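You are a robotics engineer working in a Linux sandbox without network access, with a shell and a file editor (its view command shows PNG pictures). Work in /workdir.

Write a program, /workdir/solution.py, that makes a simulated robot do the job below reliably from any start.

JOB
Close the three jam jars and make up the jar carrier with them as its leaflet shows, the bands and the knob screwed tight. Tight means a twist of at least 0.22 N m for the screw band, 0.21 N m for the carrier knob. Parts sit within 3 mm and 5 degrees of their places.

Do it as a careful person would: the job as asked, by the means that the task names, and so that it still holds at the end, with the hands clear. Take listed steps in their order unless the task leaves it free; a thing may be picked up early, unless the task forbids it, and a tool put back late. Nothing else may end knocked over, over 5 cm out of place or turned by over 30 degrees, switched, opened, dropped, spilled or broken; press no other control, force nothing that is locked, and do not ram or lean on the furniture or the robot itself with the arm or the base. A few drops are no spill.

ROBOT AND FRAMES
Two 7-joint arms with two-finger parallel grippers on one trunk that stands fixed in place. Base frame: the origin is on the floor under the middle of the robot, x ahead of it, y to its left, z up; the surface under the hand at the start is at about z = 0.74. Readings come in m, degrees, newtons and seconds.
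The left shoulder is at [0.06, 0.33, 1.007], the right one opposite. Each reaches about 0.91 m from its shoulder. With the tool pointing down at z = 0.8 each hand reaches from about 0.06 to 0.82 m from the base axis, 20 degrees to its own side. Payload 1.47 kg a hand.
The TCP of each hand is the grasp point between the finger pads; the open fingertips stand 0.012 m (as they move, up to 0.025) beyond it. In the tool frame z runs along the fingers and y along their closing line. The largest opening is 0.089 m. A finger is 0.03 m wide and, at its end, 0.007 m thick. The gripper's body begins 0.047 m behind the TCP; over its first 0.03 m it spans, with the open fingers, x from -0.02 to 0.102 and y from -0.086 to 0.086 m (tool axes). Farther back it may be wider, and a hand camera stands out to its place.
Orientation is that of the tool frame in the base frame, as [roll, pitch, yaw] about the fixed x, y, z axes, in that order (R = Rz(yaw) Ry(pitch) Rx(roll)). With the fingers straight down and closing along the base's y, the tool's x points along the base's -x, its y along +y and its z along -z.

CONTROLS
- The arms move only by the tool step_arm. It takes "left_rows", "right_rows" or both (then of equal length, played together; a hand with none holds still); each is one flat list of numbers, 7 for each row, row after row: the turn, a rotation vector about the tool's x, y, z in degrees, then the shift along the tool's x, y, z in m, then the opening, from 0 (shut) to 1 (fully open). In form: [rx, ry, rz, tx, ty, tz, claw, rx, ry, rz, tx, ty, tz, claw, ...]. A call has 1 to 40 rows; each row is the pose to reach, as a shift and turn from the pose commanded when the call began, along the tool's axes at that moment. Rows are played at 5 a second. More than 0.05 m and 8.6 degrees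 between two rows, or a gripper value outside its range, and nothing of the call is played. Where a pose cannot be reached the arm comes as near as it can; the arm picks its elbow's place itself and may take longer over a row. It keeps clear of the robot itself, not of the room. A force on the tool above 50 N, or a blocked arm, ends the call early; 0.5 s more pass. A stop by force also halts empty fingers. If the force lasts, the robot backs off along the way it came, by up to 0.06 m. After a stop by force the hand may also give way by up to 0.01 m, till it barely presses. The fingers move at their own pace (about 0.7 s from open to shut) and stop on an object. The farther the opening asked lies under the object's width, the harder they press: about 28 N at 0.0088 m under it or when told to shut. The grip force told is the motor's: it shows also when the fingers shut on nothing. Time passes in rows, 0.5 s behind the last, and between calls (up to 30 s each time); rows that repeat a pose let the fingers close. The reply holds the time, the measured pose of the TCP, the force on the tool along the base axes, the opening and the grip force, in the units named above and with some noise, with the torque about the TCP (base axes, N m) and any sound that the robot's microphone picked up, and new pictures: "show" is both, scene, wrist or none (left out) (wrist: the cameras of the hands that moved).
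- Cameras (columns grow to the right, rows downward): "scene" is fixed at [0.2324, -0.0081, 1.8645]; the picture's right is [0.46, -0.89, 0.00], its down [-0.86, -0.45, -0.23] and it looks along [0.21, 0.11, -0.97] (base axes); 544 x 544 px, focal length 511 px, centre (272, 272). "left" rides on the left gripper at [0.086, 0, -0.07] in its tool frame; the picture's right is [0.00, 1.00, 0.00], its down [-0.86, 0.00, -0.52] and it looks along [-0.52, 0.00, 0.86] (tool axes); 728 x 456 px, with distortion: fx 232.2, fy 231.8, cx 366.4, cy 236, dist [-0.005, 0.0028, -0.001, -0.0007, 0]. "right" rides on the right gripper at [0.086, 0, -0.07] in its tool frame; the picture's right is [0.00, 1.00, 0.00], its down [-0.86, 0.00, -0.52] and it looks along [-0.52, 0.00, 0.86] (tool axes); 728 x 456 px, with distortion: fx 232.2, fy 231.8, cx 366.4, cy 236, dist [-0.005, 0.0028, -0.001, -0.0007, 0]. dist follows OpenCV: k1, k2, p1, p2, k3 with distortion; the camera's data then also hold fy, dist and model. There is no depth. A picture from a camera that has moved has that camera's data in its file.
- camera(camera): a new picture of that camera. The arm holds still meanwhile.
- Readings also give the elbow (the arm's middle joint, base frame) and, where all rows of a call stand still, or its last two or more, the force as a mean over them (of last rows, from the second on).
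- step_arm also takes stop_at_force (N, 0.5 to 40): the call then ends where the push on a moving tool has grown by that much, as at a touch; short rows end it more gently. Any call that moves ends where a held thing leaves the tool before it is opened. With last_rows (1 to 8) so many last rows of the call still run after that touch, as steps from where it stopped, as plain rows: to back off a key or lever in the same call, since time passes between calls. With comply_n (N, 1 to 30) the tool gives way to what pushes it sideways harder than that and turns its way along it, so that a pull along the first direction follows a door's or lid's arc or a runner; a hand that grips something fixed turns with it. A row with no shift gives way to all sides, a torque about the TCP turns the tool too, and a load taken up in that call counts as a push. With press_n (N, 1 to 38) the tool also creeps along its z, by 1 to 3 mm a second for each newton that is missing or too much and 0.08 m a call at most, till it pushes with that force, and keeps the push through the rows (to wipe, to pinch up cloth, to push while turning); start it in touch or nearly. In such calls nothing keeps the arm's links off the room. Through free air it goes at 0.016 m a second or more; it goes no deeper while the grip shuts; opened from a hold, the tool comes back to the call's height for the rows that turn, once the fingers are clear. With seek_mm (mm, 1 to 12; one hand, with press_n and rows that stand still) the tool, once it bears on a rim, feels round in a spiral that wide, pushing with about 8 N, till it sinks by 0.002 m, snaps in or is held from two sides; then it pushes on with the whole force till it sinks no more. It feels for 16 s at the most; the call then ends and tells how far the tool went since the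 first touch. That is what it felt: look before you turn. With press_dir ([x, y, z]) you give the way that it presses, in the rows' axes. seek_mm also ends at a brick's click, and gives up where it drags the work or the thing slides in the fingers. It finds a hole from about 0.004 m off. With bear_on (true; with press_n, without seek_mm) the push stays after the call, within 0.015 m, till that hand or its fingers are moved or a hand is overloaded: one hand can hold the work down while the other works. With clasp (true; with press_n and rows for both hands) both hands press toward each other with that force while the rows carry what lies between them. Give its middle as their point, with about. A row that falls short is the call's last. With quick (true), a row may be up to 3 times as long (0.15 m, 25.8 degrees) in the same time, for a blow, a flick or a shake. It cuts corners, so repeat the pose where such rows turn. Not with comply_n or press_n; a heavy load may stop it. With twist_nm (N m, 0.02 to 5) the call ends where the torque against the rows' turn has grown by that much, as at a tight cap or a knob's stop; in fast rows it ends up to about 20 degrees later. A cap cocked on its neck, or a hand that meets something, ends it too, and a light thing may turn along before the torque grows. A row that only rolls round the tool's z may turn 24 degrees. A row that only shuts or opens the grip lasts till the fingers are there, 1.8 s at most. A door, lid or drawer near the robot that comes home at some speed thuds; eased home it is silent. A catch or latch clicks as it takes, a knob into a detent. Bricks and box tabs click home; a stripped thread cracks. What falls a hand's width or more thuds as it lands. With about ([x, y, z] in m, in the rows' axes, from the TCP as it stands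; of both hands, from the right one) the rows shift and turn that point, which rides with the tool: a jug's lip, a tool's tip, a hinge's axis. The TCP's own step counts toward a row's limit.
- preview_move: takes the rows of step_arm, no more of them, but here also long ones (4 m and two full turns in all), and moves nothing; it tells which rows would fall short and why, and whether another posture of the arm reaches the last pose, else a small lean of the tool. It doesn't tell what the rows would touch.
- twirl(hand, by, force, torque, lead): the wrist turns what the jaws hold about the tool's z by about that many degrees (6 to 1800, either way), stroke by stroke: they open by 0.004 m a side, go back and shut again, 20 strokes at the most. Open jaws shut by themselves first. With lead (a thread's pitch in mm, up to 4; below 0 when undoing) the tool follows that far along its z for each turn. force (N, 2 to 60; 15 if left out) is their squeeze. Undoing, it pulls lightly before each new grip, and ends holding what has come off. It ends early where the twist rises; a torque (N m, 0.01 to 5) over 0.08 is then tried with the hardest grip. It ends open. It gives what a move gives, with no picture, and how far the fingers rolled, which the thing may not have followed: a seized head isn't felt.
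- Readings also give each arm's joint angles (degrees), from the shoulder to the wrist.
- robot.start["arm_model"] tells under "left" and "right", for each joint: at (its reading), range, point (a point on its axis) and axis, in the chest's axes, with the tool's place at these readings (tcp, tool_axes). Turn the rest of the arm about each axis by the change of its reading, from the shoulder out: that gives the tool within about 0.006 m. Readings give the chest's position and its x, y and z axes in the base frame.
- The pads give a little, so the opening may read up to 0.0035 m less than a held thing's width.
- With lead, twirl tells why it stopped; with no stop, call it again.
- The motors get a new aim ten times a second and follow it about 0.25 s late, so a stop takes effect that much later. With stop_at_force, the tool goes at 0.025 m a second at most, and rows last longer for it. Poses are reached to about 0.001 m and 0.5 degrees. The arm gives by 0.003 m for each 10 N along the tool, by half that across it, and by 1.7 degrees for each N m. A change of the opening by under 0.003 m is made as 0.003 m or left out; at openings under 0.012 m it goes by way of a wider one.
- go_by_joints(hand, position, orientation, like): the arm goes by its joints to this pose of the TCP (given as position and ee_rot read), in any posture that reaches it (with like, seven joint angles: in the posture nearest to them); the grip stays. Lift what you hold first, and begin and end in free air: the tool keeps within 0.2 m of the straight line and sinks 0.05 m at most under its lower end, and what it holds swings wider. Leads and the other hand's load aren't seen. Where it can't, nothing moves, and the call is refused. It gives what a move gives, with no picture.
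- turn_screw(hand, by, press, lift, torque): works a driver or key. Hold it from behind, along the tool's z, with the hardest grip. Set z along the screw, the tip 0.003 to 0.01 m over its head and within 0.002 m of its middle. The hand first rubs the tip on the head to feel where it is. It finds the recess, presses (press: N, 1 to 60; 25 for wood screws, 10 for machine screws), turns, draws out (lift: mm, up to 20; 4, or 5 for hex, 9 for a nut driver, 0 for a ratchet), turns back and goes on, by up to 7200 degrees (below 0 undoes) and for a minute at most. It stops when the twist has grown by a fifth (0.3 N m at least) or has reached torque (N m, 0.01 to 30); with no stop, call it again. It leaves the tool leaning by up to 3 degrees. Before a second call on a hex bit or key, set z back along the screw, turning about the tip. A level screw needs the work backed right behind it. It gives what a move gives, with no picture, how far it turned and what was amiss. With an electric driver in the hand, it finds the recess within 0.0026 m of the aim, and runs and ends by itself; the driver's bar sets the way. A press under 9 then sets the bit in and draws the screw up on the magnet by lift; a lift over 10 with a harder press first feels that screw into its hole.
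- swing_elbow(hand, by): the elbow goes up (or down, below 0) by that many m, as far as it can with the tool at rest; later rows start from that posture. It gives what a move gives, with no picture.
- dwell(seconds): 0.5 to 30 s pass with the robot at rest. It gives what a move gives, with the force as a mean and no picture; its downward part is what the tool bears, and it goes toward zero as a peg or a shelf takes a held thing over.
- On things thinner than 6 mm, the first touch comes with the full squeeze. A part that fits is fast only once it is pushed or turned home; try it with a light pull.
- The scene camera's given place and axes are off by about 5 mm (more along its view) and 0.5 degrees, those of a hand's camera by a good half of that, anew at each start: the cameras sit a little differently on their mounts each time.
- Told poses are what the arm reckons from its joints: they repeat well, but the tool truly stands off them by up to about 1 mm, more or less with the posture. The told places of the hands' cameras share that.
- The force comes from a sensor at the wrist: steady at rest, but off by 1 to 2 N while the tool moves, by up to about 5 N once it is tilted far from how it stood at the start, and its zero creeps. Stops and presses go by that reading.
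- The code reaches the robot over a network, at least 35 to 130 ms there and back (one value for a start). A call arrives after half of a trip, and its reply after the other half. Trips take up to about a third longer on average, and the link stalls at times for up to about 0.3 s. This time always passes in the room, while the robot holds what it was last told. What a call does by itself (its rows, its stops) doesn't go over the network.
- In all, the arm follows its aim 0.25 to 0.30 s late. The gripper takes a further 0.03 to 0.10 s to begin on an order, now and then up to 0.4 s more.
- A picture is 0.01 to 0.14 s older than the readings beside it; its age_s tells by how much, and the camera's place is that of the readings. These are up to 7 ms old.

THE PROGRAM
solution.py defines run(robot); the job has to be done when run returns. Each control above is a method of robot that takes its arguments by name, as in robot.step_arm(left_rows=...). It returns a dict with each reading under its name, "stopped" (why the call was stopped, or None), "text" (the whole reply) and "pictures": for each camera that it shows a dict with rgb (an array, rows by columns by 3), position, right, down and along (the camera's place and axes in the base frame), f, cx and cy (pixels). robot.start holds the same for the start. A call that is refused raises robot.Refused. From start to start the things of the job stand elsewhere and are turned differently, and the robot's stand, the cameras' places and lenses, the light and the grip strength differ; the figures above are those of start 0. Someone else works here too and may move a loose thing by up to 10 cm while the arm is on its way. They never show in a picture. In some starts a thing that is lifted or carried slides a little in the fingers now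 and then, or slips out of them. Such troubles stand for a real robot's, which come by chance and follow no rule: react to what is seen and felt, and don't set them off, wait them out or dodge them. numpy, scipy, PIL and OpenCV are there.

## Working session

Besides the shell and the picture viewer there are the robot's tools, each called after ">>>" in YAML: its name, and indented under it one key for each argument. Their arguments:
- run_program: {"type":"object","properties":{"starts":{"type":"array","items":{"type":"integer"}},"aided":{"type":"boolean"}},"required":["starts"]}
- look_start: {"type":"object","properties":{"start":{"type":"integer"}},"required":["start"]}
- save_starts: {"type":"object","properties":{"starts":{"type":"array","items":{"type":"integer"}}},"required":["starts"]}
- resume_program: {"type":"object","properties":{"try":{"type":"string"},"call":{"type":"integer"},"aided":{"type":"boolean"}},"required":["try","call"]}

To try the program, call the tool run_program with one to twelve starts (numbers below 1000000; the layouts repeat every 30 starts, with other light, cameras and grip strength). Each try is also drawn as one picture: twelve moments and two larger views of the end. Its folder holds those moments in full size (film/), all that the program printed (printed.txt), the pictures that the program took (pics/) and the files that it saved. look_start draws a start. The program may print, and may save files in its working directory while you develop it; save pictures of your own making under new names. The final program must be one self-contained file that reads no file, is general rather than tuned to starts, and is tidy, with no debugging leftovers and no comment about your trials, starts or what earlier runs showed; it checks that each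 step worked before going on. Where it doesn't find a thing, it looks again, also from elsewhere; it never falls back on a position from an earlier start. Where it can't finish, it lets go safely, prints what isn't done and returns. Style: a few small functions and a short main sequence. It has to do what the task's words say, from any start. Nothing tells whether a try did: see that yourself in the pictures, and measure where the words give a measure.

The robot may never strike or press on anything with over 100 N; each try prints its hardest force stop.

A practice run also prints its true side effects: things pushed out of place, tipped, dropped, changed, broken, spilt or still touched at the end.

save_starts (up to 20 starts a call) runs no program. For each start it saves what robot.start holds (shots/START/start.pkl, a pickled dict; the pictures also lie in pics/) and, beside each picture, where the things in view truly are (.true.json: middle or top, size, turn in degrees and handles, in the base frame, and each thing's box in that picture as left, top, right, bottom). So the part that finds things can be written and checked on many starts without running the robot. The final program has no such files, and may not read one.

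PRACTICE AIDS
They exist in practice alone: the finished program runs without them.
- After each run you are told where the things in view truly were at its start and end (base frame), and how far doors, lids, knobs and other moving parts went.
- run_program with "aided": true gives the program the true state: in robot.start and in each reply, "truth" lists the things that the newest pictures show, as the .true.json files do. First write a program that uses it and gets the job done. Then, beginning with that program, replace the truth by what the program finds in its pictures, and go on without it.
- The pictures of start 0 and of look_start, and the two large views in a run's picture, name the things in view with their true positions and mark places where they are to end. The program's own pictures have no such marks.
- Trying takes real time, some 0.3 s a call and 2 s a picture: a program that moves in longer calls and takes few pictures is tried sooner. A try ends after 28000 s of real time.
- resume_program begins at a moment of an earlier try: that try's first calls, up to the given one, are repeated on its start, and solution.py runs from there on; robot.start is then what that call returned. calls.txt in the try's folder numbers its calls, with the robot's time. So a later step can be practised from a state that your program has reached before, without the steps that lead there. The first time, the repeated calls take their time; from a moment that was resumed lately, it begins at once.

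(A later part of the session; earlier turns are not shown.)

>>> run_program:
  starts: [0]
  aided: true

```text
start 0: the program crashed; ended at 1111 s after 623 calls; force stops 0; side effects: jc knob is still touched; picture: runs/015_start0/film.png
truly, at the start (base frame, m): jar carrier middle [0.5, 0.09, 0.813], turned -90.0 degrees; glass-top jar middle [0.508, 0.4, 0.782], turned -78.0 degrees; sealing ring middle [0.486, -0.15, 0.756], turned -74.0 degrees; glass disc lid middle [0.65, 0.142, 0.746], turned 21.0 degrees; glass-top jar middle [0.523, 0.245, 0.782], turned 69.0 degrees; sealing ring middle [0.508, -0.229, 0.756], turned -74.0 degrees; glass disc lid middle [0.335, 0.083, 0.746], turned 23.0 degrees; glass-top jar middle [0.352, 0.518, 0.782], turned 145.0 degrees; sealing ring middle [0.53, -0.308, 0.756], turned -74.0 degrees; glass disc lid middle [0.68, -0.134, 0.746], turned 153.0 degrees; wooden sleeve middle [0.711, -0.265, 0.77], turned 14.0 degrees; screw band middle [0.63, 0.279, 0.753], turned -92.0 degrees; screw band middle [0.339, 0.17, 0.753], turned -157.0 degrees; screw band middle [0.405, 0.266, 0.753], turned -57.0 degrees; carrier knob middle [0.315, -0.12, 0.755], turned -16.0 degrees; ribbed drying board middle [0.508, -0.229, 0.747], turned -74.0 degrees
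truly, at the end (base frame, m): jar carrier middle [0.5, 0.09, 0.813], turned -90.0 degrees; glass-top jar middle [0.438, 0.09, 0.79], turned 159.0 degrees; glass disc lid middle [0.438, 0.09, 0.832], turned -12.0 degrees; glass-top jar middle [0.531, 0.144, 0.79], turned -156.0 degrees; glass disc lid middle [0.532, 0.036, 0.832], turned 107.0 degrees; glass-top jar middle [0.532, 0.036, 0.79], turned 125.0 degrees; glass disc lid middle [0.531, 0.144, 0.832], turned -92.0 degrees; wooden sleeve middle [0.499, 0.09, 0.845], turned 44.0 degrees; screw band middle [0.531, 0.144, 0.827], turned 178.0 degrees; screw band middle [0.438, 0.09, 0.827], turned 35.0 degrees; screw band middle [0.532, 0.036, 0.827], turned 161.0 degrees; carrier knob middle [0.5, 0.09, 0.89], turned -25.0 degrees; jar carrier leaflet middle [0.807, 0.134, 0.873], turned -93.0 degrees; ribbed drying board middle [0.508, -0.228, 0.747], turned -74.0 degrees
.15 w 0.0319 q 29 79 
1096.0 r tighten<screw_knob<<module> [0.5012, 0.0897, 0.915] [179.9, -0.3, -27.0] F [-0.9, 0.0, 0.2] T 0.33 w 0.0319 q 29 81 
1097.0 r tighten<screw_knob<<module> [0.5012, 0.0897, 0.915] [179.9, -0.3, -27.3] F [0.3, 1.9, -0.5] T 0.19 w 0.0319 q 29 81 
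1098.0 r tighten<screw_knob<<module> [0.5011, 0.0897, 0.9149] [179.9, -0.3, -28.3] F [0.9, 2.4, -0.3] T 0.34 w 0.0319 q 29 82 
1099.0 r tighten<screw_knob<<module> [0.5011, 0.0898, 0.9149] [179.9, -0.3, -28.6] F [0.5, 2.3, -0.3] T 0.08 w 0.0319 q 29 82 
1100.0 r tighten<screw_knob<<module> [0.5011, 0.0898, 0.9149] [179.9, -0.3, -29.7] F [-0.8, -0.1, 1.2] T 0.24 w 0.0319 q 28 83 
1101.0 r tighten<screw_knob<<module> [0.5011, 0.0898, 0.9148] [179.8, -0.3, -29.9] F [-1.1, -0.2, 1.5] T 0.09 w 0.0315 q 28 83 
1102.0 r tighten<screw_knob<<module> [0.5009, 0.0898, 0.9148] [-180.0, -0.5, -31.1] F [0.2, 1.6, -0.1] T 0.35 w 0.0315 q 28 84 
1103.0 r tighten<screw_knob<<module> [0.5009, 0.0898, 0.9148] [-180.0, -0.5, -31.5] F [1.0, 2.6, -0.3] T 0.23 w 0.0315 q 28 85 
1104.7 r tighten<screw_knob<<module> [0.5007, 0.0899, 0.9148] [180.0, -0.4, -33.0] F [0.6, 3.1, -0.1] T 0.25 w 0.0315 q 28 86 
1105.8 r tighten<screw_knob<<module> [0.5007, 0.0899, 0.9149] [-180.0, -0.4, -33.2] F [-0.6, 1.6, -0.2] T -0.02 w 0.0315 q 28 86 
1106.8 r tighten<screw_knob<<module> [0.5007, 0.0899, 0.915] [180.0, -0.4, -34.2] F [0.0, 2.2, -0.1] T 0.3 w 0.0315 q 28 87 
1107.8 r tighten<screw_knob<<module> [0.5007, 0.0899, 0.915] [180.0, -0.4, -34.6] F [0.9, 2.9, 0.0] T 0.21 w 0.0315 q 28 88 
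1108.8 r tighten<screw_knob<<module> [0.5006, 0.09, 0.9152] [179.9, -0.4, -35.8] F [0.2, 2.2, -0.2] T 0.17 w 0.0312 q 27 89 
1109.8 r tighten<screw_knob<<module> [0.5006, 0.09, 0.9153] [179.9, -0.4, -36.1] F [-1.9, 0.3, -0.2] T 0.05 w 0.0312 q 27 89 
1110.8 r tighten<screw_knob<<module> [0.5007, 0.0899, 0.9154] [180.0, -0.3, -37.3] F [0.5, 4.5, -0.2] T 0.25 w 0.0312 q 27 90 
Traceback (most recent call last):
  File "solution.py", line 485, in run
    job.screw_knob(job.fit('knob', 3))
    ~~~~~~~~~~~~~~^^^^^^^^^^^^^^^^^^^^
  File "solution.py", line 468, in screw_knob
    self.tighten(hand, 0.3)
    ~~~~~~~~~~~~^^^^^^^^^^^
  File "solution.py", line 409, in tighten
    raise Trouble('not tight')
<run_path>.Trouble: not tight
```

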